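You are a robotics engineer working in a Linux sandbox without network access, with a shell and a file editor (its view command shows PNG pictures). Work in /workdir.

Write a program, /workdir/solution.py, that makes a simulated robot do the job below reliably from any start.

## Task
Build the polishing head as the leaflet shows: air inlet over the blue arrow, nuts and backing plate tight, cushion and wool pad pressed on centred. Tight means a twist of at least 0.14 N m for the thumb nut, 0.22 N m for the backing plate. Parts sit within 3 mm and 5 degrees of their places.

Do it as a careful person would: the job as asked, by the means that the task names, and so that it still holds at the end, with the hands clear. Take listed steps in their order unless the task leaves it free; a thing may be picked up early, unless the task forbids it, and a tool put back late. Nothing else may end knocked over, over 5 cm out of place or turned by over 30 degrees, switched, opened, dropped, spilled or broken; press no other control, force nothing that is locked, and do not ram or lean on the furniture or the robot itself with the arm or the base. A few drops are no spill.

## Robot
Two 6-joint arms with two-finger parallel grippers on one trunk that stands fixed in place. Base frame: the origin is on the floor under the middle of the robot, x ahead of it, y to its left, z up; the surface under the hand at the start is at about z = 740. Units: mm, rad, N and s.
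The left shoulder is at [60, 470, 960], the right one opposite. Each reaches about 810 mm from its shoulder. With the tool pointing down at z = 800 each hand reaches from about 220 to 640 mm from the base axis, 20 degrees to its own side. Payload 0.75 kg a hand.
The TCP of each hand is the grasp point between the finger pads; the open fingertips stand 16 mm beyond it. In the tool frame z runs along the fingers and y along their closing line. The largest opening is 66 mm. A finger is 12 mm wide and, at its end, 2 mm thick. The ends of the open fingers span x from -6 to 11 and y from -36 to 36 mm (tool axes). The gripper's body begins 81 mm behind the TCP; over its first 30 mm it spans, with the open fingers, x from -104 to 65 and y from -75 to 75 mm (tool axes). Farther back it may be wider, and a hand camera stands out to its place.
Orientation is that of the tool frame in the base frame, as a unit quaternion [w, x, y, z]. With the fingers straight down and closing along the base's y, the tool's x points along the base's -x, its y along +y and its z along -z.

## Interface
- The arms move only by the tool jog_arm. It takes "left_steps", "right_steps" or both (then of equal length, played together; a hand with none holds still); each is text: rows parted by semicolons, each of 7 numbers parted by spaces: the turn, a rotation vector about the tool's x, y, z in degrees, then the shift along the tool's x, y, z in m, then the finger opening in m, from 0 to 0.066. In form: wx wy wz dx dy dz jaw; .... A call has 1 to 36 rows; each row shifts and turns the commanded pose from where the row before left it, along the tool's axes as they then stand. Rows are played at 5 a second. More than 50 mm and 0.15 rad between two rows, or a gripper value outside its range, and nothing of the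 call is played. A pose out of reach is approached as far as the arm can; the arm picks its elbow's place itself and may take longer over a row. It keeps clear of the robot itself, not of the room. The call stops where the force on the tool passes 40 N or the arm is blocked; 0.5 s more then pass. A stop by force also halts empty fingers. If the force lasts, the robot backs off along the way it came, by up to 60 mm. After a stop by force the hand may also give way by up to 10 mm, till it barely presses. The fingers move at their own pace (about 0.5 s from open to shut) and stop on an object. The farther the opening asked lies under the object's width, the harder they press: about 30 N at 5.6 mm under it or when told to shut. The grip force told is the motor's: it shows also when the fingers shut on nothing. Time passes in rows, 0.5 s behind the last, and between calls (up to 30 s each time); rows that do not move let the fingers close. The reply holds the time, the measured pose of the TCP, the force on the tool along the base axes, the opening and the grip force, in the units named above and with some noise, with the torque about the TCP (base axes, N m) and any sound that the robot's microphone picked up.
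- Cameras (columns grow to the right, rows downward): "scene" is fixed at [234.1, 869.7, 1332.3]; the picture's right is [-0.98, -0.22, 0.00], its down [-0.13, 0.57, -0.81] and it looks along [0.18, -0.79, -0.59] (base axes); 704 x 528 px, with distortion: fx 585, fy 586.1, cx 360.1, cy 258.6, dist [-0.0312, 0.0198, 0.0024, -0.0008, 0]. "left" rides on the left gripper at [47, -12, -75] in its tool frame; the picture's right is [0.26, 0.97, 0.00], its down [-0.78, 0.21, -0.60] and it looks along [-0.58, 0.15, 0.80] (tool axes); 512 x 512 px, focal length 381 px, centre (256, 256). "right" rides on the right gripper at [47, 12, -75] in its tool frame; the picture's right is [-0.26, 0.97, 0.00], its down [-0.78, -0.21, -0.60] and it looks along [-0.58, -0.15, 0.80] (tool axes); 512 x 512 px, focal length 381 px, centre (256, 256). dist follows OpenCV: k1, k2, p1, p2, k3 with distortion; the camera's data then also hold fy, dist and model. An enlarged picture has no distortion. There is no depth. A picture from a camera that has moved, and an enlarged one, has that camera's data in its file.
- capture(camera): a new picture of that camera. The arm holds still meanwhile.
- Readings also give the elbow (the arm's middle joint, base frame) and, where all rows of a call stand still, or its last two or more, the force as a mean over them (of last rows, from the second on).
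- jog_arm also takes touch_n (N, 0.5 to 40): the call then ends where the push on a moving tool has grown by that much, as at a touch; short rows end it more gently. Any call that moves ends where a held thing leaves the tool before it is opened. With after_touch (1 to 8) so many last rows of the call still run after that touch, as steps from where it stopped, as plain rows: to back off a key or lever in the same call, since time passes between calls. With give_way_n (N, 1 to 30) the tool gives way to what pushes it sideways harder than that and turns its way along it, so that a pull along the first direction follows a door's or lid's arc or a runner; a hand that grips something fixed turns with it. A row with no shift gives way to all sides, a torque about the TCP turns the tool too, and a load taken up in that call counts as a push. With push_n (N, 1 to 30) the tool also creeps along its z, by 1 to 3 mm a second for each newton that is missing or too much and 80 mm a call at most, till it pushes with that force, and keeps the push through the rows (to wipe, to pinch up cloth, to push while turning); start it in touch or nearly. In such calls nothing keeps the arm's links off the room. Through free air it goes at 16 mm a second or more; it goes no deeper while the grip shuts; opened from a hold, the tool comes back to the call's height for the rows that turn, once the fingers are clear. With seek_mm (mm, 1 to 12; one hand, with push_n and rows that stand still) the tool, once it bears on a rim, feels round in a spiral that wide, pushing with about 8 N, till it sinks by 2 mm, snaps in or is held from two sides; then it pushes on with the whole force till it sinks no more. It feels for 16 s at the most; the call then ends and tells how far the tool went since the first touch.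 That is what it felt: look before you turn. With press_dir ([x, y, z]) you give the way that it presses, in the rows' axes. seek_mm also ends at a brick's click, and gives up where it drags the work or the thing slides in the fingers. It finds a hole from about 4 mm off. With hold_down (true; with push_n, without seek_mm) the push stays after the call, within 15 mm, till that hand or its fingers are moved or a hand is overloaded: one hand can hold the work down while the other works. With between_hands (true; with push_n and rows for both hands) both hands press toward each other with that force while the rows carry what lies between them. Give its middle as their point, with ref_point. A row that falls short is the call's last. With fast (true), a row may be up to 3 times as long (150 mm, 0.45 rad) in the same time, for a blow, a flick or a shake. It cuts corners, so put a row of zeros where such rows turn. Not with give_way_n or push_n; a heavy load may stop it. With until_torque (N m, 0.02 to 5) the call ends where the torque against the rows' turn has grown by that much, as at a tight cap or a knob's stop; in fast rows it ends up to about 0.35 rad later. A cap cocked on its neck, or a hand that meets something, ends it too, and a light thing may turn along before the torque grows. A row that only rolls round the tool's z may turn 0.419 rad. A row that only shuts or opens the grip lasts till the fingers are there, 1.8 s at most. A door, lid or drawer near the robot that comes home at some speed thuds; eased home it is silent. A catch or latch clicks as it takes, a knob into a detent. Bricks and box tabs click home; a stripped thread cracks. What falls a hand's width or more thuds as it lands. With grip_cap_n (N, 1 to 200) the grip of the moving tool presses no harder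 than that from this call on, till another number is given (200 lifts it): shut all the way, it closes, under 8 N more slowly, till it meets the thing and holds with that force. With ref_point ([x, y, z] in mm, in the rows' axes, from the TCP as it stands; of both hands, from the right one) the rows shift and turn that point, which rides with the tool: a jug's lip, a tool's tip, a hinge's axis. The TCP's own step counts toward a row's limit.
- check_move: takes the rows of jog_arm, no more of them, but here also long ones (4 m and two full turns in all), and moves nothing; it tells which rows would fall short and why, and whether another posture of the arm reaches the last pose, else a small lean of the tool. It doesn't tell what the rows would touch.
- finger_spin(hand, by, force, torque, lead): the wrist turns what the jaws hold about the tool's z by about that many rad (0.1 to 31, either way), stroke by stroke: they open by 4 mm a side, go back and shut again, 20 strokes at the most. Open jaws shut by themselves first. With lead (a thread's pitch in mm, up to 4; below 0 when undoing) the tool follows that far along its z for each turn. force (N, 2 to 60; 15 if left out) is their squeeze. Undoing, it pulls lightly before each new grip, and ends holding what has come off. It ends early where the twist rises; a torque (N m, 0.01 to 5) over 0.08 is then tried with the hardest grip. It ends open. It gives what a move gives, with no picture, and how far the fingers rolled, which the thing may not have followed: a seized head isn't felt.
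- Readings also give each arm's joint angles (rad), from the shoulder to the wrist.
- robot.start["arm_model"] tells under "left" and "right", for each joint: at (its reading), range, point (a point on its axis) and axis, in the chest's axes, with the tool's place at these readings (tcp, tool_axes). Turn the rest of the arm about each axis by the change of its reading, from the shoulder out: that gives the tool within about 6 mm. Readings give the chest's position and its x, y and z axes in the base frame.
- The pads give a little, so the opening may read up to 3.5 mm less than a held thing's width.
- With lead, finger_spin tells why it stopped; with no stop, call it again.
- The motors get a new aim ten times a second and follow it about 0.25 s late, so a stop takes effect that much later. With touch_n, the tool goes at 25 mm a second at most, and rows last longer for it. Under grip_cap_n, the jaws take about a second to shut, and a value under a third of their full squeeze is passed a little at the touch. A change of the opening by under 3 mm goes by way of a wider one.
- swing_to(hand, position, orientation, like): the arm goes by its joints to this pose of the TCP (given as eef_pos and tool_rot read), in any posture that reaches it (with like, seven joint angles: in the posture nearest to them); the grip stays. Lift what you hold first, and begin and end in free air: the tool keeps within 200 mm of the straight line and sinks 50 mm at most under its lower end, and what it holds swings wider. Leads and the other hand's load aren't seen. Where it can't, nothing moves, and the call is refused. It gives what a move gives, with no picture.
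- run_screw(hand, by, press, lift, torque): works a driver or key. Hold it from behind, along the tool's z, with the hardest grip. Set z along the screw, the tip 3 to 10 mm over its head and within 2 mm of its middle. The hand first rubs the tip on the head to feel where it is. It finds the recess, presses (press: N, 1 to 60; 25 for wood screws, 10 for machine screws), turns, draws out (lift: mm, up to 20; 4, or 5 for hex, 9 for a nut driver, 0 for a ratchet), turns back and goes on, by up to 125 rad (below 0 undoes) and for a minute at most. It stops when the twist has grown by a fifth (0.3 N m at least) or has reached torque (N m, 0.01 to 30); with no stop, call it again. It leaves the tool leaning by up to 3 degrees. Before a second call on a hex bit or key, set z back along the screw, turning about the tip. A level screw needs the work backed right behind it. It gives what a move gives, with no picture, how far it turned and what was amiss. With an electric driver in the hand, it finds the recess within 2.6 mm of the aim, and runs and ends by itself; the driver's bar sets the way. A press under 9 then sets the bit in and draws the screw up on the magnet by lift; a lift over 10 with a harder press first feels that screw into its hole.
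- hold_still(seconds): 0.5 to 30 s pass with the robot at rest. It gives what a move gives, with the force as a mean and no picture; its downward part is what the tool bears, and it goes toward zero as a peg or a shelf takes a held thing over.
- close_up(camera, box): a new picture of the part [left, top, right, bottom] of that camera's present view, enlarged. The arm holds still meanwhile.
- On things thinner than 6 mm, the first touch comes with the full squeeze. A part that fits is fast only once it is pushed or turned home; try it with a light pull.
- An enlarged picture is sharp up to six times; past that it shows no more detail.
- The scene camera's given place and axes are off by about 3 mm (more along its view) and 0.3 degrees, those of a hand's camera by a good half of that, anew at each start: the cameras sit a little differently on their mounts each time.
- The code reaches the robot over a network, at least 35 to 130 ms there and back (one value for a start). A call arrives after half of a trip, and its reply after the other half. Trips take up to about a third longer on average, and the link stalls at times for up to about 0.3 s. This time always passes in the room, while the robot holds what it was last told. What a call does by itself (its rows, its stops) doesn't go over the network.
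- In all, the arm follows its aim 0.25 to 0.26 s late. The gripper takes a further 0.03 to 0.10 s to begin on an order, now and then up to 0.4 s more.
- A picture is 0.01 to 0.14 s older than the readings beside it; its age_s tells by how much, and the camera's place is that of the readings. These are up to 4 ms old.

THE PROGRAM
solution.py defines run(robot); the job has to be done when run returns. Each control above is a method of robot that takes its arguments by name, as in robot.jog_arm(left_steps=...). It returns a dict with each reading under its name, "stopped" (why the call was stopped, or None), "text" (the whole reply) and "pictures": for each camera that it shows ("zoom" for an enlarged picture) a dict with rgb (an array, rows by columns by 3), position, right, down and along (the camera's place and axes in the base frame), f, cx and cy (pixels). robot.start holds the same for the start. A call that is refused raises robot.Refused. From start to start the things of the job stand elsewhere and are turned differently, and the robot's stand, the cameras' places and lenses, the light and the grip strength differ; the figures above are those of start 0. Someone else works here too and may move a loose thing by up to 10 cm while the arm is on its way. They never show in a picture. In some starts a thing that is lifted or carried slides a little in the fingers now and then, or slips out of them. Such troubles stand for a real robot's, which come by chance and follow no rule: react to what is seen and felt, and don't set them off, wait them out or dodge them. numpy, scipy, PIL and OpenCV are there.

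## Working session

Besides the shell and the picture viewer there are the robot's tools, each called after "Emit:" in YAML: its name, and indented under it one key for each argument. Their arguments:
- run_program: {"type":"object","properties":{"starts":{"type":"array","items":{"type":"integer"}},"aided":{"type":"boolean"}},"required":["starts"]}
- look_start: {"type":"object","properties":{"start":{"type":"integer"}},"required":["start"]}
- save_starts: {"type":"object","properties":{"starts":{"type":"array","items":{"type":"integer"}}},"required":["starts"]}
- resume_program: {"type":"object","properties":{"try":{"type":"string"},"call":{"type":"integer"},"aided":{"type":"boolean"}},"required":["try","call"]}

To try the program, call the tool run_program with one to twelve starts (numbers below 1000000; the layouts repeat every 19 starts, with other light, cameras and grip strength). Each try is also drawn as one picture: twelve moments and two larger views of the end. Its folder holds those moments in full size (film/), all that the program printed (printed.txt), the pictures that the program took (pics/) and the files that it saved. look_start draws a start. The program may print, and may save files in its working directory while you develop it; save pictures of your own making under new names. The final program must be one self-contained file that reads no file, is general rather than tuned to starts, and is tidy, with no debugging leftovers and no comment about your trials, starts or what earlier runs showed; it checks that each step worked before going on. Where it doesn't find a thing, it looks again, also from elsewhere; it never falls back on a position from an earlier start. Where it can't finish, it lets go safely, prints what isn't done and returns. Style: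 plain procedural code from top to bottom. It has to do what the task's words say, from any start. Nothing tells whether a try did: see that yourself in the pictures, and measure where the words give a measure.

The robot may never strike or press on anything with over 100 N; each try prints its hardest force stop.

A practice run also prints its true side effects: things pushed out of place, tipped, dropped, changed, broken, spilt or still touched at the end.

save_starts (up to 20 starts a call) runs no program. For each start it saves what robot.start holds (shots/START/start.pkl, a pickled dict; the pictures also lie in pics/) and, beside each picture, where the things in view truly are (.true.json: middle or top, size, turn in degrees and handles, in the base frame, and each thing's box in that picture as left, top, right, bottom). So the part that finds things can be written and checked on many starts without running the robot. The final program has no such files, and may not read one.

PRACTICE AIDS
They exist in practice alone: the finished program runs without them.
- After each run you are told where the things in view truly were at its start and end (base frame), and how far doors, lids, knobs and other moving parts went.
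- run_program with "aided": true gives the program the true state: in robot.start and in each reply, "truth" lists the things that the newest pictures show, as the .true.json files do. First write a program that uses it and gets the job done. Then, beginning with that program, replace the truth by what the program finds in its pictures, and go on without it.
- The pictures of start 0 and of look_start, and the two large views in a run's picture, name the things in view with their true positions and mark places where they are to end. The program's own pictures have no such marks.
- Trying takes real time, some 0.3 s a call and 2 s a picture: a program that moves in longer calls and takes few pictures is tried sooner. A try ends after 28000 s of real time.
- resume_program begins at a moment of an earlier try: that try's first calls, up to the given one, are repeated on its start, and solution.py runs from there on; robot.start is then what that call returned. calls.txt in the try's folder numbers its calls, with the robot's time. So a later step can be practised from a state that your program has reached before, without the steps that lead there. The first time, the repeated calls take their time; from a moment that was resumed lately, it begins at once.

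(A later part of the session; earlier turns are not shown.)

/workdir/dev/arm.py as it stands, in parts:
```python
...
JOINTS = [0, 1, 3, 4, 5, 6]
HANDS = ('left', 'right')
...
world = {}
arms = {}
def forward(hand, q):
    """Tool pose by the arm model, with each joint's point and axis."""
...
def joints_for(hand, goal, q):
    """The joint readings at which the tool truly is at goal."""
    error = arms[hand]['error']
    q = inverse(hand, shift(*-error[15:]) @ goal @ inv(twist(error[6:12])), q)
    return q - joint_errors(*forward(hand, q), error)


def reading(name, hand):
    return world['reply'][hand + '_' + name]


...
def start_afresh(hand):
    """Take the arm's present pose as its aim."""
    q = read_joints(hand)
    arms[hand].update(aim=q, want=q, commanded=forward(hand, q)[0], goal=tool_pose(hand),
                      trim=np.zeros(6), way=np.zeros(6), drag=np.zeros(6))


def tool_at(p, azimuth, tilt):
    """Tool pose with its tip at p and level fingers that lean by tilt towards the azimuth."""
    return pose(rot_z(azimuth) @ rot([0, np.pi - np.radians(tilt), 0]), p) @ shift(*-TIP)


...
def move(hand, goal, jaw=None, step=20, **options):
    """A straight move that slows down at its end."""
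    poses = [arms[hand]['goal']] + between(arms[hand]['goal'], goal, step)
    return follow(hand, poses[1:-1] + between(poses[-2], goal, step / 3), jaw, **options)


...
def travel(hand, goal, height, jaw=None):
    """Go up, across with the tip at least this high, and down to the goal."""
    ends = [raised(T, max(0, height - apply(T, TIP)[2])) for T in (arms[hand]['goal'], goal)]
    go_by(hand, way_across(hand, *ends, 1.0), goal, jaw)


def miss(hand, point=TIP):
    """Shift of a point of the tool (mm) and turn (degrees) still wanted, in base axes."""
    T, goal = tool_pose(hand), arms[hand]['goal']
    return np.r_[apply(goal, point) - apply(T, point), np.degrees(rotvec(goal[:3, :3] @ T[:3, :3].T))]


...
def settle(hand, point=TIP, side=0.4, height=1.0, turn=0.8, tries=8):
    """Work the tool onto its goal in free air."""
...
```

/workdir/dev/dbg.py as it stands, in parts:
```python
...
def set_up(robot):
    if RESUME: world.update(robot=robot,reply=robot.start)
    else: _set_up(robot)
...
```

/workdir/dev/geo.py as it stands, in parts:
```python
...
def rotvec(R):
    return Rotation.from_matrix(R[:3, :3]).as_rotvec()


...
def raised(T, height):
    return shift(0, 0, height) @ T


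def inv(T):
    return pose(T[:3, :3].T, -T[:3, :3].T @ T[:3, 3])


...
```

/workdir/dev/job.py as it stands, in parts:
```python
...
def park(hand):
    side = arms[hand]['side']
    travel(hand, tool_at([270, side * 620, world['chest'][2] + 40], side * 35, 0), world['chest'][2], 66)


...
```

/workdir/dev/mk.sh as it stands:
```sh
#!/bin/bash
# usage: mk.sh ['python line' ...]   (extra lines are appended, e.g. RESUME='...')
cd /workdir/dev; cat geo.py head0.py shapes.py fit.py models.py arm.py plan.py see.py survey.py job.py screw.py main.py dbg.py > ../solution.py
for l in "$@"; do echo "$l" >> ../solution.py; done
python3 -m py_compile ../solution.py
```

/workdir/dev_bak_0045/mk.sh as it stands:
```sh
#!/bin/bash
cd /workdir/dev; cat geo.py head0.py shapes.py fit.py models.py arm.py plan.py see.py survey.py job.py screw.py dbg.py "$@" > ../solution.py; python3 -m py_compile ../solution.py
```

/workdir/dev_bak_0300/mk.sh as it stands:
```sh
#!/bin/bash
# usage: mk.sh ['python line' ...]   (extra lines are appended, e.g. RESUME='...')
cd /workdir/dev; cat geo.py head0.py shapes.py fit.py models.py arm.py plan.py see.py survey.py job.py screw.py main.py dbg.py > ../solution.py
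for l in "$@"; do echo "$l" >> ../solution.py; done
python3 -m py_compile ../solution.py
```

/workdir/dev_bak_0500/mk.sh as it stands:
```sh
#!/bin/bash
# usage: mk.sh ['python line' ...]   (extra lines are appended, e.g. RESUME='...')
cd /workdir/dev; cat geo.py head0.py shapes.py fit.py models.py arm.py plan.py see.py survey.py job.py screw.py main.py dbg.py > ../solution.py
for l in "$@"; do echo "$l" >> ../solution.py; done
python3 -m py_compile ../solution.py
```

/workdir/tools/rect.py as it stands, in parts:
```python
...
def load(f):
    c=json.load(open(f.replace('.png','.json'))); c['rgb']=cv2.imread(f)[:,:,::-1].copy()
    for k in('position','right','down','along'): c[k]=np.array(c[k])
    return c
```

```bash
cd /workdir/runs; sed -n 484,538p 042_start51/log.txt | grep -v fit | cut -c1-175; sed -n 582,625p 042_start51/log.txt | grep -v fit | cut -c1-175
```

```text
1592 POST nut left 42 260 300
1598 seated nut 0.91 [-0.65  0.69  0.84  0.27  0.33 -0.  ] [([530.0, 19.0, 823.0], 19.0, 0)]
1599    reach [ 0.43 -0.1  -1.27  0.34 -0.41  0.71] [1.4, -1.1, 2.0]
1600    reach [ 0.33 -0.29 -0.84  0.3  -0.38  0.8 ] [-0.1, -0.6, 1.1]
1601    reach [-0.55 -0.42 -0.06  0.45 -0.02  0.21] [0.8, -0.4, 2.3]
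1602    reach [ 0.81  0.59  0.89  0.32 -0.24  0.19] [-1.1, 1.0, 1.8]
1603    reach [ 2.3   0.05  2.79 -0.17 -0.5   0.33] [-3.6, 2.7, 2.8]
1604    reach [-0.19  0.47  0.34  0.18  0.09 -0.06] [-0.5, -0.3, 2.5]
1605   turn 5.43 290 w 18.6 T -0.04 [-0.21  0.69  0.53  0.16  0.11 -0.48] [-9.0, 7.0, 3.7] [([530.0, 19.0, 823.0], 10.0, 0)]
1607   turn 5.46 280 w 18.6 T -0.03 [-0.27  0.7   0.57 -0.33 -0.11 -0.3 ] [-10.1, 8.5, 3.9] [([530.0, 19.0, 823.0], -1.0, 0)]
1608   turn 5.48 270 w 18.4 T 0.03 [-0.32  0.85  0.96 -0.46 -0.11 -0.31] [-13.0, 8.4, 4.0] [([530.0, 19.0, 823.0], -11.0, 0)]
1610   turn 5.51 260 w 18.4 T 0.02 [-0.91  0.85  0.86 -0.72 -0.46 -0.57] [-15.8, 12.9, 5.7] [([531.0, 19.0, 823.0], -21.0, 1)]
1617   turn 5.54 290 w 18.2 T -0.11 [ 0.08 -1.17 -0.13 -0.35  0.18  0.17] [-5.7, 4.7, 1.8] [([530.0, 20.0, 823.0], -32.0, 0)]
1618   turn 5.57 280 w 18.2 T -0.13 [-0.2  -1.2  -0.06 -0.28  0.1  -0.03] [-9.4, 7.5, 3.2] [([530.0, 20.0, 823.0], -42.0, 0)]
1620   turn 5.59 270 w 18.2 T -0.02 [-0.55 -1.08  0.17 -0.62 -0.14  0.05] [-12.1, 8.9, 4.7] [([530.0, 20.0, 823.0], -52.0, 0)]
1621   turn 5.62 260 w 18.2 T 0.04 [-0.86 -1.06  0.25 -0.71 -0.25 -0.49] [-12.9, 11.4, 5.6] [([530.0, 20.0, 823.0], -61.0, 0)]
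1627   turn 5.65 290 w 18.5 T 0.07 [-0.09 -1.76 -0.53 -0.25 -0.17 -0.3 ] [-6.2, 5.5, 2.7] [([530.0, 21.0, 823.0], -70.0, 0)]
1629   turn 5.68 280 w 18.5 T 0.05 [-0.26 -1.54 -0.53 -0.5  -0.15 -0.37] [-10.8, 8.4, 5.6] [([530.0, 20.0, 823.0], -80.0, 0)]
1630   turn 5.71 270 w 18.5 T 0.08 [-0.72 -1.9  -0.44 -0.64 -0.19 -0.54] [-9.1, 7.7, 4.1] [([531.0, 20.0, 823.0], -90.0, 0)]
1632   turn 5.73 260 w 18.5 T 0.07 [-0.9  -1.49 -0.14 -0.87 -0.38 -0.42] [-14.4, 10.8, 5.3] [([531.0, 20.0, 823.0], -100.0, 0)]
1637   turn 5.76 290 w 18.4 T -0.05 [-0.48 -0.87 -0.33 -0.4   0.03  0.05] [-8.1, 6.9, 2.5] [([530.0, 21.0, 823.0], -109.0, 0)]
1639   turn 5.79 280 w 18.4 T -0.11 [-0.81 -0.98 -0.26 -0.34 -0.02  0.37] [-8.0, 5.9, 4.0] [([531.0, 21.0, 823.0], -119.0, 0)]
1640   turn 5.82 270 w 18.4 T -0.02 [-0.77 -0.95 -0.08 -0.44 -0.23 -0.17] [-10.0, 8.6, 3.9] [([531.0, 20.0, 823.0], -128.0, 0)]
1642   turn 5.84 260 w 18.4 T 0.06 [-0.8  -0.73 -0.12 -1.1  -0.47 -0.01] [-7.6, 7.5, 6.3] [([531.0, 20.0, 823.0], -137.0, 0)]
1649   turn 5.87 290 w 18.5 T -0.05 [-0.32 -1.27 -0.96 -0.32  0.06 -0.12] [-8.6, 6.2, 4.0] [([530.0, 21.0, 823.0], -145.0, 0)]
1650   turn 5.9 280 w 18.5 T -0.0 [-0.58 -1.2  -0.86 -0.42 -0.25  0.02] [-8.8, 7.9, 4.3] [([531.0, 20.0, 823.0], -155.0, 0)]
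1652   turn 5.93 270 w 18.4 T 0.14 [-0.6  -1.21 -0.64 -0.79 -0.44 -0.26] [-11.2, 9.6, 3.7] [([531.0, 20.0, 823.0], -164.0, 0)]
1653   turn 5.96 260 w 18.4 T 0.06 [-1.04 -0.99 -0.67 -0.88 -0.48 -0.21] [-14.4, 11.5, 6.5] [([531.0, 20.0, 822.0], -174.0, 0)]
1660   turn 5.98 290 w 18.4 T 0.01 [-0.5  -1.46 -1.13 -0.45 -0.24  0.07] [-8.2, 6.4, 3.3] [([530.0, 21.0, 822.0], 178.0, 0)]
1661   turn 6.01 280 w 18.4 T 0.03 [-0.71 -1.43 -0.96 -0.49 -0.3  -0.31] [-11.2, 9.1, 4.6] [([531.0, 20.0, 822.0], 169.0, 0)]
1662   turn 6.04 270 w 18.3 T 0.05 [-0.88 -1.21 -0.76 -0.71 -0.21 -0.35] [-12.3, 9.0, 6.7] [([531.0, 20.0, 822.0], 160.0, 0)]
1664   turn 6.07 260 w 18.3 T 0.04 [-1.29 -1.15 -0.5  -0.71 -0.55  0.08] [-15.3, 12.0, 4.8] [([531.0, 20.0, 822.0], 150.0, 0)]
1670   turn 6.09 290 w 18.6 T -0.04 [-0.68 -1.37 -1.06 -0.38 -0.03 -0.1 ] [-8.8, 6.4, 4.5] [([530.0, 20.0, 822.0], 142.0, 0)]
1672   turn 6.12 280 w 18.6 T -0.05 [-0.64 -1.37 -1.05 -0.66 -0.1  -0.22] [-8.9, 7.1, 4.7] [([531.0, 20.0, 822.0], 133.0, 0)]
1673   turn 6.15 270 w 18.6 T 0.1 [-0.8  -1.17 -0.8  -0.54 -0.24 -0.43] [-10.5, 8.2, 3.6] [([531.0, 20.0, 822.0], 123.0, 0)]
1674   turn 6.18 260 w 18.6 T 0.07 [-1.1  -0.85 -0.71 -0.69 -0.37 -0.34] [-13.8, 10.8, 5.2] [([531.0, 20.0, 822.0], 114.0, 0)]
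1680   turn 6.21 290 w 18.2 T 0.03 [-0.4  -1.18 -0.67 -0.36 -0.14 -0.4 ] [-6.4, 6.4, 2.9] [([530.0, 21.0, 822.0], 107.0, 0)]
1682   turn 6.23 280 w 18.2 T -0.03 [-0.79 -1.   -0.49 -0.42 -0.25  0.02] [-9.1, 7.4, 3.7] [([530.0, 21.0, 822.0], 97.0, 0)]
1683   turn 6.26 270 w 18.2 T 0.0 [-0.77 -1.08 -0.3  -0.61 -0.26 -0.25] [-9.6, 6.3, 3.2] [([531.0, 20.0, 822.0], 88.0, 0)]
1685   turn 6.29 260 w 18.2 T 0.09 [-0.87 -0.91 -0.08 -0.98 -0.42 -0.32] [-13.7, 10.6, 4.9] [([531.0, 20.0, 822.0], 78.0, 0)]
1691   turn 6.32 290 w 18.3 T -0.03 [-0.26 -1.58 -0.67 -0.48 -0.09  0.01] [-8.9, 7.8, 3.1] [([531.0, 21.0, 822.0], 71.0, 0)]
1692   turn 6.34 280 w 18.3 T 0.04 [-0.37 -1.21 -0.29 -0.45 -0.42 -0.18] [-8.3, 6.5, 3.6] [([531.0, 20.0, 822.0], 62.0, 0)]
1694   turn 6.37 270 w 18.3 T 0.14 [-0.7  -1.29 -0.29 -0.71 -0.57 -0.39] [-11.4, 7.8, 5.1] [([531.0, 20.0, 822.0], 53.0, 0)]
1695   turn 6.4 260 w 18.2 T 0.14 [-0.82 -1.2  -0.51 -0.9  -0.47 -0.65] [-10.7, 8.2, 4.1] [([531.0, 20.0, 822.0], 44.0, 0)]
1701   turn 6.43 290 w 18.2 T 0.07 [-0.39 -1.12 -1.34 -0.02 -0.2  -0.26] [-7.8, 7.1, 3.7] [([530.0, 21.0, 822.0], 37.0, 0)]
1702   turn 6.46 280 w 18.2 T 0.09 [-0.78 -0.92 -1.1  -0.43 -0.59 -0.63] [-10.2, 8.3, 4.5] [([531.0, 20.0, 822.0], 29.0, 0)]
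1704   turn 6.48 270 w 18.3 T 0.25 [-0.82 -0.14 -0.73 -0.53 -1.02 -0.64] [-12.7, 9.0, 5.4] [([531.0, 20.0, 822.0], 21.0, 0)]
1705   turn 6.51 260 w 18.6 T 0.3 [-0.91 -0.17 -0.74 -0.87 -1.03 -0.95] [-14.7, 11.3, 4.0] [([531.0, 20.0, 822.0], 13.0, 0)]
1711   turn 6.54 290 w 18.2 T 0.18 [-0.18 -0.32 -0.94  0.01 -0.45 -0.71] [-6.8, 5.2, 2.3] [([530.0, 20.0, 822.0], 4.0, 0)]
1712   turn 6.57 280 w 18.3 T 0.21 [-0.24 -0.06 -0.75 -0.16 -0.83 -0.62] [-9.2, 6.7, 4.4] [([530.0, 20.0, 822.0], -4.0, 0)]
1714   turn 6.59 270 w 18.4 T 0.28 [-0.27  0.63 -0.83 -0.56 -0.66 -1.05] [-8.5, 5.7, 4.3] [([530.0, 20.0, 822.0], -9.0, 0)]
1716   turn 6.62 260 w 19.1 T 0.19 [ 0.14  2.31 -0.52 -1.   -0.73 -0.19] [-11.2, 7.2, 3.8] [([530.0, 20.0, 822.0], -9.0, 0)]
1716 TIGHT nut idle 0.05 turns 6.62 [0.21 0.25 0.14 0.16 0.24 0.15] True
1790 POST nut left 42 260 300
1796 seated nut 0.89 [-0.93  0.84  1.2   0.42  0.22 -0.  ] [([530.0, 20.0, 822.0], -9.0, 0)]
1798    reach [ 2.31 -0.49  2.38  0.03 -0.77  0.92] [-1.6, 1.9, 1.9]
1798    reach [-0.69 -0.24 -0.03  0.27 -0.17  0.44] [-0.2, 0.8, 2.0]
1799    reach [-1.09  0.02 -0.29  0.27 -0.17  0.44] [-0.5, -0.1, 2.5]
1800    reach [-0.66  0.79 -1.27  0.41 -0.    0.29] [0.2, -1.3, 2.2]
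1801    reach [-0.45  0.84 -0.21  0.33 -0.03  0.45] [1.4, -0.9, 1.6]
1802    reach [-0.04 -0.45 -0.4   0.13 -0.69 -0.38] [0.5, 0.8, 3.9]
1804   turn 6.65 290 w 19.1 T -0.05 [-0.09  0.61 -0.32  0.1  -0.73 -0.32] [-5.3, 3.9, 2.2] [([530.0, 20.0, 822.0], -13.0, 0)]
1805   turn 6.68 280 w 18.4 T -0.04 [-0.2   1.35 -0.25 -0.05 -0.43 -0.07] [-5.3, 3.1, 2.0] [([530.0, 20.0, 822.0], -13.0, 0)]
1806   turn 6.71 270 w 18.2 T 0.15 [-0.36  1.33 -0.12 -0.53 -1.14 -0.94] [-9.8, 6.5, 3.2] [([530.0, 20.0, 822.0], -18.0, 0)]
1808   turn 6.73 260 w 18.2 T 0.22 [-0.08  1.61 -0.03 -0.88 -1.19 -0.89] [-10.9, 6.9, 3.8] [([530.0, 20.0, 822.0], -26.0, 0)]
1814   turn 6.76 290 w 18.3 T 0.09 [ 0.19 -0.1   0.06  0.16 -0.87 -0.71] [-6.0, 3.8, 2.3] [([530.0, 19.0, 822.0], -31.0, 0)]
1815   turn 6.79 280 w 18.6 T 0.15 [-0.13  0.72 -0.04 -0.13 -1.09 -0.86] [-7.7, 5.2, 2.6] [([530.0, 19.0, 822.0], -34.0, 0)]
1816   turn 6.82 270 w 19.0 T 0.08 [-0.13  1.26  0.25 -0.43 -1.07 -0.54] [-7.8, 4.3, 1.9] [([530.0, 19.0, 822.0], -34.0, 0)]
1818   turn 6.84 260 w 18.5 T 0.07 [-0.14  1.91  0.16 -0.81 -0.56 -0.18] [-12.2, 7.2, 4.1] [([530.0, 19.0, 822.0], -34.0, 0)]
1824   turn 6.87 290 w 18.2 T 0.09 [-0.16 -0.1  -0.13  0.02 -0.85 -0.36] [-6.9, 4.8, 2.6] [([530.0, 20.0, 822.0], -34.0, 0)]
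1826   turn 6.9 280 w 18.6 T 0.12 [-0.21  0.75 -0.16 -0.03 -1.07 -0.61] [-6.7, 4.6, 1.6] [([530.0, 20.0, 822.0], -36.0, 0)]
1827   turn 6.93 270 w 18.9 T 0.17 [-0.2   2.38 -0.17 -0.35 -1.15 -0.51] [-8.8, 5.5, 3.9] [([530.0, 20.0, 822.0], -37.0, 0)]
1829   turn 6.96 260 w 18.9 T 0.14 [ 0.02  3.64  0.13 -0.74 -1.01 -0.61] [-10.2, 7.3, 3.6] [([530.0, 20.0, 822.0], -37.0, 0)]
1835   turn 6.98 290 w 18.5 T 0.06 [-0.43 -0.51  0.14  0.02 -0.44  0.  ] [-6.7, 4.6, 1.8] [([530.0, 20.0, 822.0], -37.0, 0)]
1836   turn 7.01 280 w 18.5 T 0.2 [-0.7   0.66  0.5   0.15 -1.11 -1.2 ] [-7.7, 4.4, 2.3] [([530.0, 20.0, 822.0], -38.0, 0)]
1838   turn 7.04 270 w 19.1 T 0.17 [-0.43  0.75  0.42 -0.35 -0.96 -0.93] [-7.9, 4.4, 1.7] [([530.0, 20.0, 822.0], -39.0, 0)]
1839   turn 7.07 260 w 18.7 T 0.07 [-0.02  2.25  0.71 -0.65 -0.88 -0.49] [-9.9, 6.1, 3.7] [([530.0, 20.0, 822.0], -40.0, 0)]
1846   turn 7.09 290 w 18.5 T -0.09 [-0.14 -0.81  0.13  0.02 -0.44  0.  ] [-6.3, 5.0, 1.6] [([530.0, 20.0, 822.0], -39.0, 0)]
1848   turn 7.12 280 w 18.5 T 0.24 [-0.6   0.46  0.11  0.03 -1.23 -0.8 ] [-8.5, 5.2, 2.7] [([530.0, 20.0, 822.0], -40.0, 0)]
1849   turn 7.15 270 w 18.8 T 0.19 [-0.54  1.05  0.22 -0.43 -1.19 -0.84] [-8.6, 5.2, 3.1] [([530.0, 20.0, 822.0], -41.0, 0)]
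1851   turn 7.18 260 w 19.1 T 0.1 [-0.39  1.67  0.48 -0.55 -0.87 -0.23] [-11.1, 5.4, 3.1] [([530.0, 20.0, 822.0], -41.0, 0)]
1858   turn 7.21 290 w 18.8 T -0.02 [-0.66  0.09 -0.75 -0.09 -0.68 -0.09] [-6.7, 4.6, 3.0] [([530.0, 20.0, 822.0], -41.0, 0)]
1859   turn 7.23 280 w 18.1 T 0.14 [-0.76  0.99 -0.83  0.22 -1.06 -0.87] [-6.4, 3.9, 2.0] [([530.0, 20.0, 822.0], -42.0, 0)]
1860   turn 7.26 270 w 18.9 T 0.21 [-0.55  1.08 -0.72 -0.28 -1.25 -0.99] [-8.8, 4.1, 1.9] [([530.0, 20.0, 822.0], -44.0, 0)]
1862   turn 7.29 260 w 18.8 T 0.11 [-0.46  2.17 -0.33 -0.61 -1.29 -0.86] [-11.5, 7.2, 4.6] [([530.0, 20.0, 822.0], -44.0, 0)]
1868   turn 7.32 290 w 18.8 T 0.03 [-0.71 -0.26 -0.62  0.26 -0.61 -0.1 ] [-6.4, 5.5, 2.1] [([530.0, 20.0, 822.0], -44.0, 0)]
1869   turn 7.34 280 w 18.4 T 0.07 [-0.52  0.73 -0.6  -0.11 -1.   -0.64] [-6.8, 3.6, 2.1] [([530.0, 20.0, 822.0], -44.0, 0)]
1871   turn 7.37 270 w 18.5 T 0.15 [-0.54  1.3  -0.44 -0.17 -1.29 -0.89] [-8.6, 4.2, 2.6] [([530.0, 20.0, 822.0], -45.0, 0)]
1872   turn 7.4 260 w 18.9 T 0.17 [-0.28  2.28 -0.25 -0.52 -1.1  -0.59] [-11.0, 7.3, 4.8] [([531.0, 20.0, 822.0], -46.0, 0)]
1882   turn 7.43 290 w 18.9 T 0.01 [-0.57  0.69 -1.15  0.25 -0.14 -0.45] [-4.6, 2.8, 2.0] [([530.0, 20.0, 822.0], -46.0, 0)]
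1884   turn 7.46 280 w 18.4 T -0.05 [-0.66  0.93 -1.03 -0.05 -0.4  -0.43] [-4.8, 3.6, 3.5] [([530.0, 20.0, 822.0], -47.0, 0)]
1885   turn 7.48 270 w 18.3 T 0.23 [-0.36  2.3  -0.95 -0.2  -1.06 -0.72] [-7.6, 5.5, 3.5] [([530.0, 20.0, 822.0], -47.0, 0)]
1886   turn 7.51 260 w 19.0 T 0.15 [ 0.    3.42 -0.61 -0.83 -0.84 -0.41] [-10.1, 6.4, 3.5] [([530.0, 20.0, 822.0], -48.0, 0)]
1896   turn 7.54 290 w 19.2 T -0.08 [-0.22  3.66 -2.51  0.88 -0.62 -1.73] [-11.2, 13.1, 4.9] [([531.0, 13.0, 826.0], -54.0, 5)]
1897   turn 7.57 280 w 19.2 T -0.14 [-0.44  4.69 -1.9   0.45 -0.67 -1.45] [-11.6, 12.0, 6.1] [([531.0, 14.0, 826.0], -54.0, 5)]
```

```bash
cd /workdir/runs; grep -n "STEP 1 " 042_start55/log.txt; awk '/STEP 1 /{f=1} f' 042_start55/log.txt | cut -c1-200 | head -90
```

```text
735:1524 STEP 1 press on the pad calls 917 cpu 40
1524 STEP 1 press on the pad calls 917 cpu 40
1524 LEG pad {'hand': 'right', 'tilt': np.int64(0), 'azimuth': np.int64(30), 'turn': np.int64(30), 'spot': array([320.  ,   0.  , 741.72]), 'cost': np.float64(6.002251147648167)}
     fit 105 call 921 0.85 n96 [ 3.16  1.17  1.41  0.04 -0.01 -0.01]
1539 pick pad 0.85 [ 3.16  1.17  1.41  0.04 -0.01 -0.01]
1542    reach [-1.18 -0.18 -0.22 -0.12  0.29 -0.11] [0.6, 0.8, 1.5]
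1543    reach [-1.33 -0.38 -0.8  -0.12  0.29 -0.11] [1.1, 1.5, 1.3]
1544    reach [ 2.94  1.02  2.45  0.33 -0.54  0.63] [-3.4, -2.9, 1.5]
1545    reach [ 0.92 -0.25  1.48  0.16 -0.34 -0.45] [-5.2, -2.6, 1.4]
1546    reach [-0.93 -1.12 -0.27 -0.16  0.05 -0.31] [-2.8, -1.9, 2.0]
1546    reach [-1.3  -0.93 -1.04 -0.19  0.17 -0.19] [1.3, 0.3, 1.7]
1550 grasp [ 0.3   0.97  1.34  0.37 -0.17  0.18]
1552 width 55.6 32.3 [ 1.2   1.17  1.02  0.45 -0.5   0.17]
     fit 106 call 937 0.78 n83 [-0.01 -0.7  -0.9   0.94 -1.63  0.08]
1555 held pad 0.78 55.6 [ 0.19 -0.61 -0.41  1.02 -1.49  0.08]
     fit 107 call 940 0.81 n82 [-0.36 -0.    0.39  0.56 -0.69  0.  ]
1562 held pad 0.81 55.6 [-0.14 -0.02  0.4   0.56 -0.69  0.01]
1564    low 9 [ 0.73 -0.13 -0.19  0.19  0.29 -0.22] [-3.3, -5.5, 1.4]
1565    low 6 [-0.71  0.92  0.58  0.21  0.05  0.3 ] [-3.4, -4.7, 0.4]
1566    low 4.5 [-0.72  1.07  1.17  0.11 -0.01  0.31] [-3.1, -5.7, 2.0]
1567    low 4.0 [-1.07 -0.91  0.47 -0.21  0.08 -0.1 ] [-1.0, -3.5, 1.1]
1568    low 2.5 [ 0.2  -0.32 -0.15  0.16 -0.11 -0.05] [-3.2, -6.7, 1.1]
1569    low 1.0 [-0.38 -1.22 -1.33 -0.21  0.08 -0.04] [0.8, 1.2, 1.1]
1570    low 0.5 [-0.09  0.73  0.87  0.05  0.09 -0.1 ] [-0.1, -1.2, 1.1]
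1570    low -1.0 [ 0.39  1.09 -0.26  0.31 -0.15 -0.11] [-3.2, -7.5, 2.0]
1571    low -2.5 [ 0.01 -0.38 -1.57  0.11 -0.26  0.05] [-3.5, -6.0, 4.4]
1572    low -4.0 [-0.29 -0.98 -2.94  0.06  0.09  0.15] [-2.5, -4.4, 5.7]
1572 rest pad -1.06
1574 open [-0.28 -1.28 -0.4   0.06  0.09  0.15] [2.1, 4.3, -2.2]
1576 LEG pad {'hand': 'left', 'tilt': np.int64(0), 'azimuth': np.int64(300), 'turn': np.int64(30), 'spot': None, 'cost': np.float64(3.0020007668335706)}
     fit 108 call 959 0.83 n70 [-1.77  2.33 -0.38 -0.   -0.    0.  ]
1594 pick pad 0.83 [-1.77  2.33 -0.38 -0.   -0.    0.  ]
1601    reach [-4.57  6.67 -8.32 -0.61 -0.18 -0.12] [1.8, -3.4, 0.4]
1602    reach [ -4.67   6.91 -11.68  -0.45  -0.14  -0.11] [-1.0, 2.6, 1.2]
1602 TROUBLE the fingers landed on something
1608 LEG pad {'hand': 'left', 'tilt': np.int64(0), 'azimuth': np.int64(300), 'turn': np.int64(30), 'spot': None, 'cost': np.float64(3.0019833510988665)}
     fit 109 call 971 0.84 n73 [-0.04 -0.36 -0.01 -0.   -0.    0.  ]
1612 pick pad 0.84 [-0.04 -0.36 -0.01 -0.   -0.    0.  ]
1619    reach [-4.38  7.15 -8.98 -0.21 -0.4  -0.27] [1.8, -2.5, 0.4]
1620    reach [ -3.5    7.87 -12.75  -0.15  -0.31  -0.12] [-0.7, 1.7, 0.9]
1620 TROUBLE the fingers landed on something
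1626 LEG pad {'hand': 'left', 'tilt': np.int64(0), 'azimuth': np.int64(300), 'turn': np.int64(30), 'spot': None, 'cost': np.float64(3.0019888185950556)}
     fit 110 call 983 0.81 n74 [ 0.05 -0.06 -0.27 -0.01 -0.    0.  ]
1630 pick pad 0.81 [ 0.05 -0.06 -0.27 -0.01 -0.    0.  ]
1637    reach [-3.71  7.96 -6.68 -0.35 -0.19 -0.11] [3.3, -3.6, 0.2]
1638    reach [-3.61  7.56 -9.56 -0.35 -0.19 -0.11] [0.4, -0.9, 0.3]
1638 TROUBLE the fingers landed on something
1644 LEG pad {'hand': 'left', 'tilt': np.int64(0), 'azimuth': np.int64(300), 'turn': np.int64(30), 'spot': None, 'cost': np.float64(3.0019892310878302)}
     fit 111 call 995 0.82 n71 [ 0.14 -0.11  0.86 -0.   -0.01 -0.  ]
1648 pick pad 0.82 [ 0.14 -0.11  0.86 -0.   -0.01 -0.  ]
1655    reach [-3.83  6.52 -7.23 -0.56 -0.33 -0.22] [1.9, -3.0, 0.0]
1655    reach [ -4.63   6.38 -10.79  -0.41  -0.29  -0.37] [-2.0, 2.3, 0.5]
1655 TROUBLE the fingers landed on something
1661 LEG pad {'hand': 'left', 'tilt': np.int64(0), 'azimuth': np.int64(300), 'turn': np.int64(30), 'spot': None, 'cost': np.float64(3.0019895618794363)}
     fit 112 call 1007 0.83 n72 [-0.13  0.25 -0.33 -0.   -0.    0.  ]
1666 pick pad 0.83 [-0.13  0.25 -0.33 -0.   -0.    0.  ]
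1672    reach [-3.85  5.31 -7.29 -0.88 -0.41 -0.12] [0.3, 0.2, 0.3]
1673    reach [ -4.04   6.75 -10.72  -0.41  -0.29  -0.11] [0.2, -0.5, 1.3]
1673 TROUBLE the fingers landed on something
```

```bash
cd /workdir/runs; ls 042_start55 | head -40 | tr '\n' ' '; sed -n 955,975p 042_start55/calls.txt | cut -c1-260; grep -E "friction|eye|calib" 042_start55/log.txt | tail -12 | cut -c1-200
```

```text
calls.txt ck_01.pkl ck_02.pkl ck_03.pkl ck_04.pkl ck_05.pkl ck_06.pkl ck_07.pkl ck_08.pkl ck_09.pkl ck_10.pkl ck_11.pkl ck_12.pkl ck_13.pkl ck_14.pkl ck_15.pkl ck_16.pkl ck_17.pkl ck_18.pkl ck_19.pkl ck_20.pkl ck_21.pkl ck_22.pkl ck_23.pkl ck_24.pkl film film.png fit001.jpg fit002.jpg fit003.jpg fit004.jpg fit005.jpg fit006.jpg fit007.jpg fit008.jpg fit009.jpg fit010.jpg fit011.jpg fit012.jpg fit013.jpg 955 1584.5 s jog_arm
956 1585.3 s jog_arm
957 1593.2 s jog_arm
958 1594.3 s hold_still
959 1594.4 s close_up
960 1596.0 s jog_arm
961 1597.2 s jog_arm
962 1598.2 s jog_arm
963 1599.2 s jog_arm
964 1600.3 s jog_arm
965 1601.1 s jog_arm
966 1602.0 s jog_arm
967 1603.6 s hold_still
968 1607.7 s jog_arm
969 1611.1 s jog_arm
970 1612.3 s hold_still
971 1612.4 s close_up
972 1614.0 s jog_arm
973 1615.0 s jog_arm
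974 1616.1 s jog_arm
975 1617.1 s jog_arm
73 calib [486.32 174.04 741.88   0.33] 0.67
77 calib [486.19 173.81 742.46   0.09] 1.04
82 calib [485.8  173.27 742.66   0.13] 1.03
85 calib [485.53 172.85 743.02   0.13] 1.01
100 calib [491.01 169.23 743.03  -0.35] 0.98
104 calib [490.5  169.83 742.96  -0.31] 0.96
109 calib [490.81 169.9  742.22  -0.32] 0.94
114 calib [490.56 170.2  742.34  -0.31] 0.92
120 calib [491.33 169.68 742.11  -0.37] 0.91
124 calib [491.35 169.65 741.91  -0.36] 0.9
130 calib [491.6  169.83 741.77  -0.39] 0.88
134 calib [491.62 169.96 741.72  -0.39] 0.87
```

View /workdir/runs/042_start55/film.png

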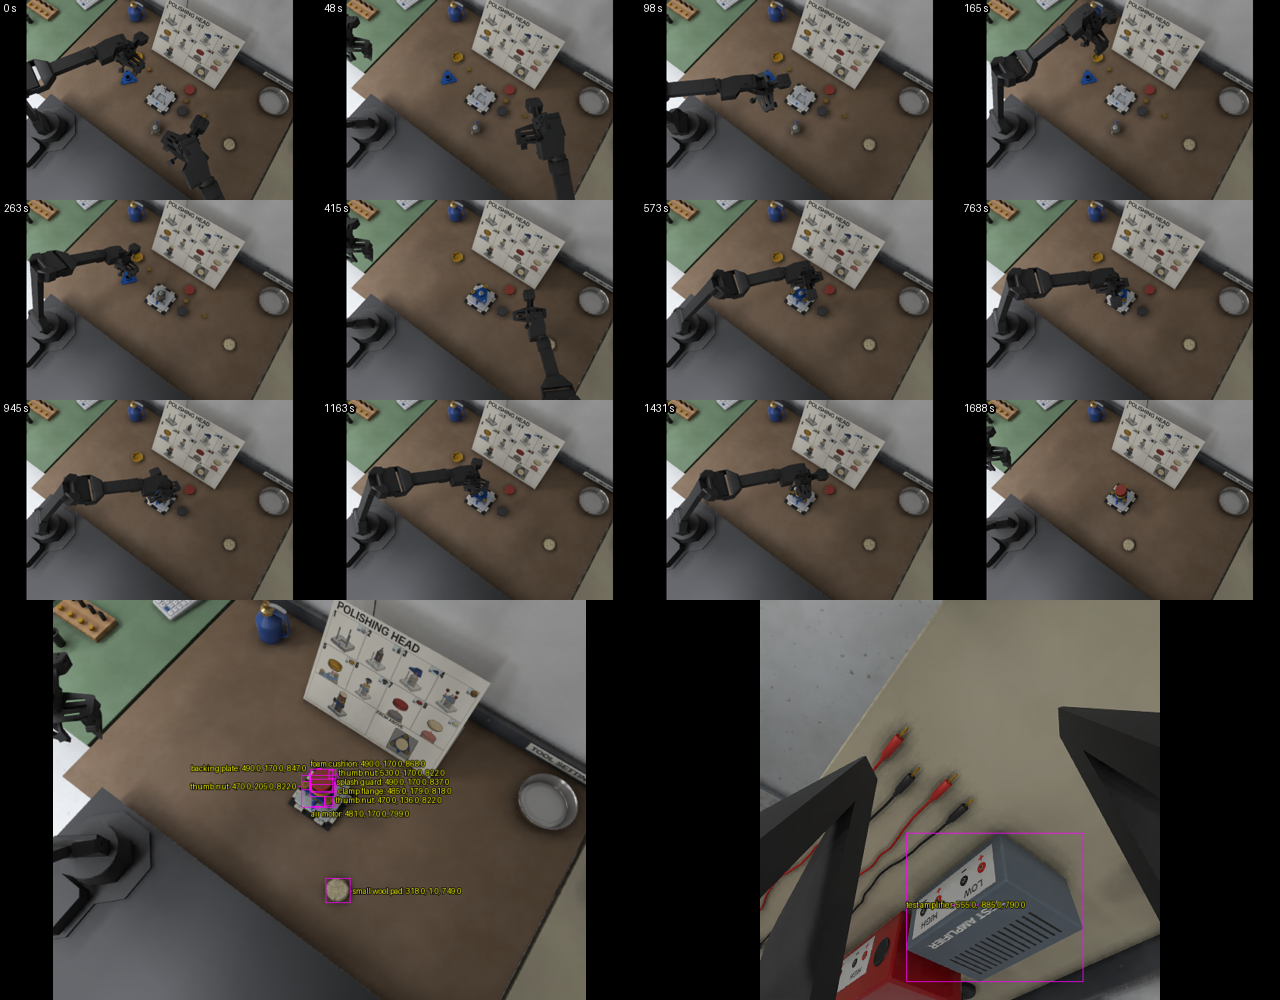

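```bash
cd /workdir/dev; cat > x4.py <<'E'
def run(robot):
    set_up(robot); world.update(working='right',parts=[])
    park('right'); world['working']='left'
    def chk(hand,T):
        A=arms[hand]['commanded']; rows=[]
        for B in [raised(T,h) for h in (150,60,30,15,0)]:
            s=inv(A)@B; A=B
            rows.append(' '.join('%.5f'%v for v in (*np.degrees(rotvec(s)),*s[:3,3]/1000,.066)))
        return robot.check_move(**{hand+'_steps':';'.join(rows)})['text']
    travel('left',tool_at([330,60,950],300,0),950)
    for p,az,t in (([318,1,742],300,0),([318,1,742],300,12),([318,1,742],0,0),([340,1,742],300,0),([300,100,742],300,0),([300,300,742],300,0),([260,200,742],300,0),([320,120,742],209,-60)):
        print(p,az,t,chk('left',tool_at(p,az,t))[:700])
    for z in (850,800,780,760):
        move('left',tool_at([318,1,z],300,0)); print(z,miss('left'),reading('joint angles','left'),[l for l in world['reply']['text'].split('\n') if not l.startswith(('left','right','chest'))])
    print(robot.start['arm_model']['left']['range'])
E
./mk.sh "$(cat x4.py)"
```

```text
(no output)
```

Emit:
run_program:
  starts: [55]
  aided: true

```text
start 55: the program ran to its end; ended at 16 s after 14 calls; force stops 0; side effects: none; picture: runs/043_start55/film.png
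truly, at the start (base frame, mm): air motor middle [348.0, 99.0, 788.0], turned 120.0 degrees; clamp flange middle [474.0, 386.0, 749.0], turned 79.0 degrees; splash guard middle [612.0, 419.0, 748.0], turned 64.0 degrees; thumb nut middle [587.0, 321.0, 747.0], turned 63.0 degrees; thumb nut middle [553.0, 56.0, 747.0], turned -66.0 degrees; thumb nut middle [541.0, -62.0, 747.0], turned -139.0 degrees; backing plate middle [492.0, 42.0, 755.0], turned 178.0 degrees; foam cushion middle [618.0, 75.0, 746.0], turned 122.0 degrees; small wool pad middle [491.0, -238.0, 749.0], turned -50.0 degrees; mounting flange middle [490.0, 170.0, 786.0], turned -90.0 degrees; leaflet middle [796.0, 177.0, 873.0], turned -90.0 degrees
truly, at the end (base frame, mm): air motor middle [348.0, 99.0, 788.0], turned 120.0 degrees; clamp flange middle [474.0, 386.0, 749.0], turned 79.0 degrees; splash guard middle [612.0, 419.0, 748.0], turned 64.0 degrees; thumb nut middle [587.0, 321.0, 747.0], turned 63.0 degrees; thumb nut middle [553.0, 56.0, 747.0], turned -66.0 degrees; thumb nut middle [541.0, -62.0, 747.0], turned -139.0 degrees; backing plate middle [492.0, 42.0, 755.0], turned 178.0 degrees; foam cushion middle [618.0, 75.0, 746.0], turned 122.0 degrees; small wool pad middle [491.0, -238.0, 749.0], turned -50.0 degrees; mounting flange middle [490.0, 170.0, 786.0], turned -90.0 degrees; test amplifier middle [555.0, -885.0, 790.0], turned -90.0 degrees
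[318, 1, 742] 300 0 every row is in reach
[318, 1, 742] 300 12 every row is in reach
[318, 1, 742] 0 0 every row is in reach
[340, 1, 742] 300 0 every row is in reach
[300, 100, 742] 300 0 every row is in reach
[300, 300, 742] 300 0 every row is in reach
[260, 200, 742] 300 0 every row is in reach
[320, 120, 742] 209 -60 left hand would fall short: row 2, 3, 4, 5 (row 2: the arm would meet the robot's body; short by 66.0 mm and 0.0 rad; no clear posture reaches the last pose from here; it does with the tool turned by [0.227, 0.122, 0.454] rad about the base axes)
850 [-1.64 -2.92 -9.42 -0.01  0.67  0.01] [1.066, 0.716, 0.0, 1.063, -0.012, 1.335, 0.023] ['t: 11.9']
800 [ -4.64   2.09 -12.74   0.64   1.09   0.01] [1.066, 0.782, 0.0, 1.101, -0.012, 1.218, 0.023] ['t: 13.6']
780 [ -4.48   2.19 -13.22   0.64   1.1    0.01] [1.066, 0.81, 0.0, 1.119, -0.012, 1.173, 0.024] ['t: 14.8']
760 [ -4.39   2.28 -12.9    0.59   1.     0.01] [1.066, 0.843, 0.0, 1.124, -0.014, 1.134, 0.024] ['t: 16.0']
[[-3.05433, 3.05433], [-1.81514, 1.22173], [0.0, 0.0], [0.03491, 3.10669], [-3.05433, 3.05433], [-1.8326, 2.19911], [-3.05433, 3.05433]]
```

```bash
cd /workdir/dev; cat > x4.py <<'E'
def run(robot):
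    set_up(robot); world.update(working='right',parts=[])
    a=pickle.load(open('/workdir/runs/042_start55/ck_01.pkl','rb'))[0]
    for h in HANDS:
        for k in ('error','friction','bias','eye'): arms[h][k]=a[h][k]
        start_afresh(h); print(a[h]['error'],a[h]['friction'],a[h]['bias'])
    park('right'); world['working']='left'
    def chk(hand,T):
        A=arms[hand]['commanded']; rows=[]
        for B in [raised(T,h) for h in (150,60,30,15,0)]:
            s=inv(A)@B; A=B
            rows.append(' '.join('%.5f'%v for v in (*np.degrees(rotvec(s)),*s[:3,3]/1000,.066)))
        return robot.check_move(**{hand+'_steps':';'.join(rows)})['text']
    travel('left',tool_at([330,60,950],300,0),950)
    T=forward('left',joints_for('left',tool_at([318,1,744],300,0),arms['left']['want']))[0]
    print(T,chk('left',T))
    for z in (850,800,780,770,765):
        move('left',tool_at([318,1,z],300,0)); settle('left',tries=3); print(z,miss('left'),reading('joint angles','left'),arms['left']['aim'],arms['left']['trim'],[l for l in world['reply']['text'].split('\n') if not l.startswith(('left','right','chest'))])
E
./mk.sh "$(cat x4.py)"
```

```text
(no output)
```

Emit:
run_program:
  starts: [55]
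  aided: true

```text
start 55: the program ran to its end; ended at 31 s after 23 calls; force stops 0; side effects: none; picture: runs/044_start55/film.png
truly, at the start (base frame, mm): air motor middle [348.0, 99.0, 788.0], turned 120.0 degrees; clamp flange middle [474.0, 386.0, 749.0], turned 79.0 degrees; splash guard middle [612.0, 419.0, 748.0], turned 64.0 degrees; thumb nut middle [587.0, 321.0, 747.0], turned 63.0 degrees; thumb nut middle [553.0, 56.0, 747.0], turned -66.0 degrees; thumb nut middle [541.0, -62.0, 747.0], turned -139.0 degrees; backing plate middle [492.0, 42.0, 755.0], turned 178.0 degrees; foam cushion middle [618.0, 75.0, 746.0], turned 122.0 degrees; small wool pad middle [491.0, -238.0, 749.0], turned -50.0 degrees; mounting flange middle [490.0, 170.0, 786.0], turned -90.0 degrees; leaflet middle [796.0, 177.0, 873.0], turned -90.0 degrees
truly, at the end (base frame, mm): air motor middle [348.0, 99.0, 788.0], turned 120.0 degrees; clamp flange middle [474.0, 386.0, 749.0], turned 79.0 degrees; splash guard middle [612.0, 419.0, 748.0], turned 64.0 degrees; thumb nut middle [587.0, 321.0, 747.0], turned 63.0 degrees; thumb nut middle [553.0, 56.0, 747.0], turned -66.0 degrees; thumb nut middle [541.0, -62.0, 747.0], turned -139.0 degrees; backing plate middle [492.0, 42.0, 755.0], turned 178.0 degrees; foam cushion middle [618.0, 75.0, 746.0], turned 122.0 degrees; small wool pad middle [491.0, -238.0, 749.0], turned -50.0 degrees; mounting flange middle [490.0, 170.0, 786.0], turned -90.0 degrees; test amplifier middle [555.0, -885.0, 790.0], turned -90.0 degrees
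[ 0.97 -0.58 -0.45 -2.06 -0.95 -1.01  0.38  0.11  0.   -0.05 -0.17  0.01  0.52  0.5   0.11 -0.03 -0.24  0.46] [0.   0.01 0.01 0.   0.   0.  ] [-0.    0.01 -0.    0.01  0.   -0.  ]
[-0.5  -1.03 -0.08  1.24  0.14 -1.84 -0.62  0.52  0.45 -0.15 -0.31 -0.03  0.3   0.42  0.08  0.03  0.24 -0.89] [0.   0.02 0.   0.   0.   0.  ] [ 0.    0.01  0.   -0.01 -0.    0.  ]
[[ -0.54   0.84  -0.04 320.77]
 [  0.84   0.54   0.     1.69]
 [  0.02  -0.03  -1.   759.69]
 [  0.     0.     0.     1.  ]] every row is in reach
850 [-0.04  0.55  0.59 -0.4  -0.12  0.09] [1.051, 0.761, 0.0, 1.049, 0.035, 1.356, 0.037] [1.05 0.76 1.05 0.04 1.36 0.04] [ 0.    0.   -0.    0.    0.01  0.01] ['t: 14.0']
800 [ 0.04  0.57  0.1  -0.2  -0.13  0.08] [1.051, 0.822, 0.0, 1.108, 0.035, 1.236, 0.037] [1.05 0.79 1.1  0.05 1.24 0.04] [ 0.   -0.01 -0.    0.    0.01  0.  ] ['t: 18.7']
780 [-0.41  0.55  2.74  0.01  0.14 -0.07] [1.051, 0.853, 0.0, 1.127, 0.035, 1.18, 0.04] [1.05 0.85 1.13 0.04 1.18 0.04] [ 0.   -0.01 -0.    0.   -0.    0.  ] ['t: 23.1']
770 [ 1.05 -0.95  3.   -0.41 -0.16  0.11] [1.052, 0.871, 0.0, 1.131, 0.037, 1.168, 0.037] [1.05 0.87 1.14 0.05 1.16 0.04] [ 0.   -0.    0.    0.01 -0.   -0.  ] ['t: 27.2']
765 [ 0.76 -1.49  3.06 -0.43 -0.01 -0.43] [1.051, 0.878, 0.0, 1.138, 0.033, 1.154, 0.047] [1.05 0.85 1.14 0.05 1.15 0.04] [ 0.   -0.01  0.    0.   -0.    0.  ] ['t: 31.1']
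```

```bash
cd /workdir/dev; cat > x4.py <<'E'
RESUME='/workdir/runs/042_start55/ck_01.pkl'
_send=send
def send(hand,aims,jaw=None,**o):
    _send(hand,aims,jaw,**o)
    if hand=='left': print(world['reply']['t'],miss(hand),np.array(reading('joint angles',hand))[JOINTS].round(3).tolist(),arms[hand]['aim'].round(3).tolist(),arms[hand]['trim'].round(3).tolist(),[l for l in world['reply']['text'].split('\n') if not l.startswith(('left','right','chest','t:'))])
def persist(action,*a): action(*a)
E
./mk.sh "$(cat x4.py)"
```

```text
(no output)
```

Emit:
resume_program:
  try: "042_start55"
  call: 917
  aided: true

```text
start 55: the program ran to its end; ended at 1613 s after 53 calls; force stops 0; side effects: none; picture: runs/045_start55/film.png
truly, at the start (base frame, mm): air motor middle [348.0, 99.0, 788.0], turned 120.0 degrees; clamp flange middle [474.0, 386.0, 749.0], turned 79.0 degrees; splash guard middle [612.0, 419.0, 748.0], turned 64.0 degrees; thumb nut middle [587.0, 321.0, 747.0], turned 63.0 degrees; thumb nut middle [553.0, 56.0, 747.0], turned -66.0 degrees; thumb nut middle [541.0, -62.0, 747.0], turned -139.0 degrees; backing plate middle [492.0, 42.0, 755.0], turned 178.0 degrees; foam cushion middle [618.0, 75.0, 746.0], turned 122.0 degrees; small wool pad middle [491.0, -238.0, 749.0], turned -50.0 degrees; mounting flange middle [490.0, 170.0, 786.0], turned -90.0 degrees; leaflet middle [796.0, 177.0, 873.0], turned -90.0 degrees
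truly, at the end (base frame, mm): air motor middle [481.0, 170.0, 799.0], turned -90.0 degrees; clamp flange middle [485.0, 179.0, 818.0], turned 30.0 degrees; splash guard middle [490.0, 170.0, 837.0], turned 77.0 degrees; thumb nut middle [530.0, 170.0, 822.0], turned 53.0 degrees; thumb nut middle [470.0, 205.0, 822.0], turned -80.0 degrees; thumb nut middle [470.0, 136.0, 822.0], turned 160.0 degrees; backing plate middle [490.0, 170.0, 847.0], turned 169.0 degrees; foam cushion middle [490.0, 170.0, 868.0], turned 94.0 degrees; small wool pad middle [318.0, -1.0, 749.0], turned -20.0 degrees; test amplifier middle [555.0, -885.0, 790.0], turned -90.0 degrees
1531.5 [31.4  18.8   3.11  1.4   0.42 -4.35] [-0.675, -0.415, 2.145, 0.061, 1.445, 0.042] [-0.644, -0.288, 2.024, 0.042, 1.431, 0.008] [0.0, 0.0, 0.0, 0.0, 0.0, 0.0] []
1593.6 [-13.81  12.39   1.56  -0.2   -0.37  -4.4 ] [1.035, 0.934, 0.965, 0.042, 1.267, 0.096] [1.05, 0.862, 1.118, 0.042, 1.189, 0.034] [0.0, 0.0, 0.0, 0.0, 0.0, 0.0] []
1596.5 [-14.95  14.14  -0.62   0.08  -0.14  -4.34] [1.037, 0.953, 0.969, 0.042, 1.239, 0.098] [1.052, 0.884, 1.129, 0.042, 1.157, 0.036] [0.0, 0.0, 0.0, 0.0, 0.0, 0.0] []
1597.5 [-2.39  3.24  3.37 -2.38 -1.64 -1.2 ] [1.047, 0.941, 1.011, 0.04, 1.26, 0.052] [1.06, 0.84, 1.169, 0.042, 1.191, -0.02] [0.008, -0.017, 0.04, 0.0, 0.028, -0.049] []
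1598.6 [-0.8  -0.21  1.19 -2.89 -1.61 -0.69] [1.047, 0.929, 1.028, 0.038, 1.264, 0.045] [1.062, 0.825, 1.189, 0.04, 1.183, -0.031] [0.01, -0.031, 0.06, -0.002, 0.025, -0.06] []
1599.6 [-2.78  3.74 -4.13 -1.64 -1.02 -0.27] [1.047, 0.916, 1.033, 0.038, 1.246, 0.038] [1.063, 0.815, 1.189, 0.041, 1.168, -0.031] [0.011, -0.041, 0.06, -0.002, 0.011, -0.06] []
1600.7 [-2.23  4.44 -4.54 -1.68 -0.87 -0.01] [1.051, 0.915, 1.033, 0.035, 1.246, 0.038] [1.064, 0.811, 1.189, 0.041, 1.158, -0.031] [0.012, -0.045, 0.06, -0.002, 0.001, -0.06] []
1601.5 [-3.69  7.47 -6.27 -0.66 -0.27 -0.03] [1.051, 0.915, 1.04, 0.035, 1.218, 0.038] [1.064, 0.835, 1.19, 0.039, 1.145, -0.031] [0.012, -0.051, 0.06, -0.003, -0.005, -0.06] []
1602.3 [-3.89  7.81 -9.73 -0.51 -0.23  0.03] [1.051, 0.915, 1.042, 0.035, 1.215, 0.038] [1.064, 0.836, 1.191, 0.037, 1.14, -0.031] [0.012, -0.057, 0.06, -0.005, -0.003, -0.06] []
Gave up, as the fingers landed on something. Not done: press on the pad.
1611.1 [30.01 18.95  2.09  1.47  0.22 -4.72] [-0.67, -0.41, 2.138, 0.061, 1.45, 0.054] [-0.644, -0.288, 2.024, 0.042, 1.431, 0.006] [0.0, 0.0, 0.0, 0.0, 0.0, 0.0] []
1612.5 [29.81 18.86  1.89  1.47  0.22 -4.72] [-0.67, -0.41, 2.136, 0.061, 1.45, 0.054] [-0.644, -0.288, 2.024, 0.042, 1.431, 0.006] [0.0, 0.0, 0.0, 0.0, 0.0, 0.0] []
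```

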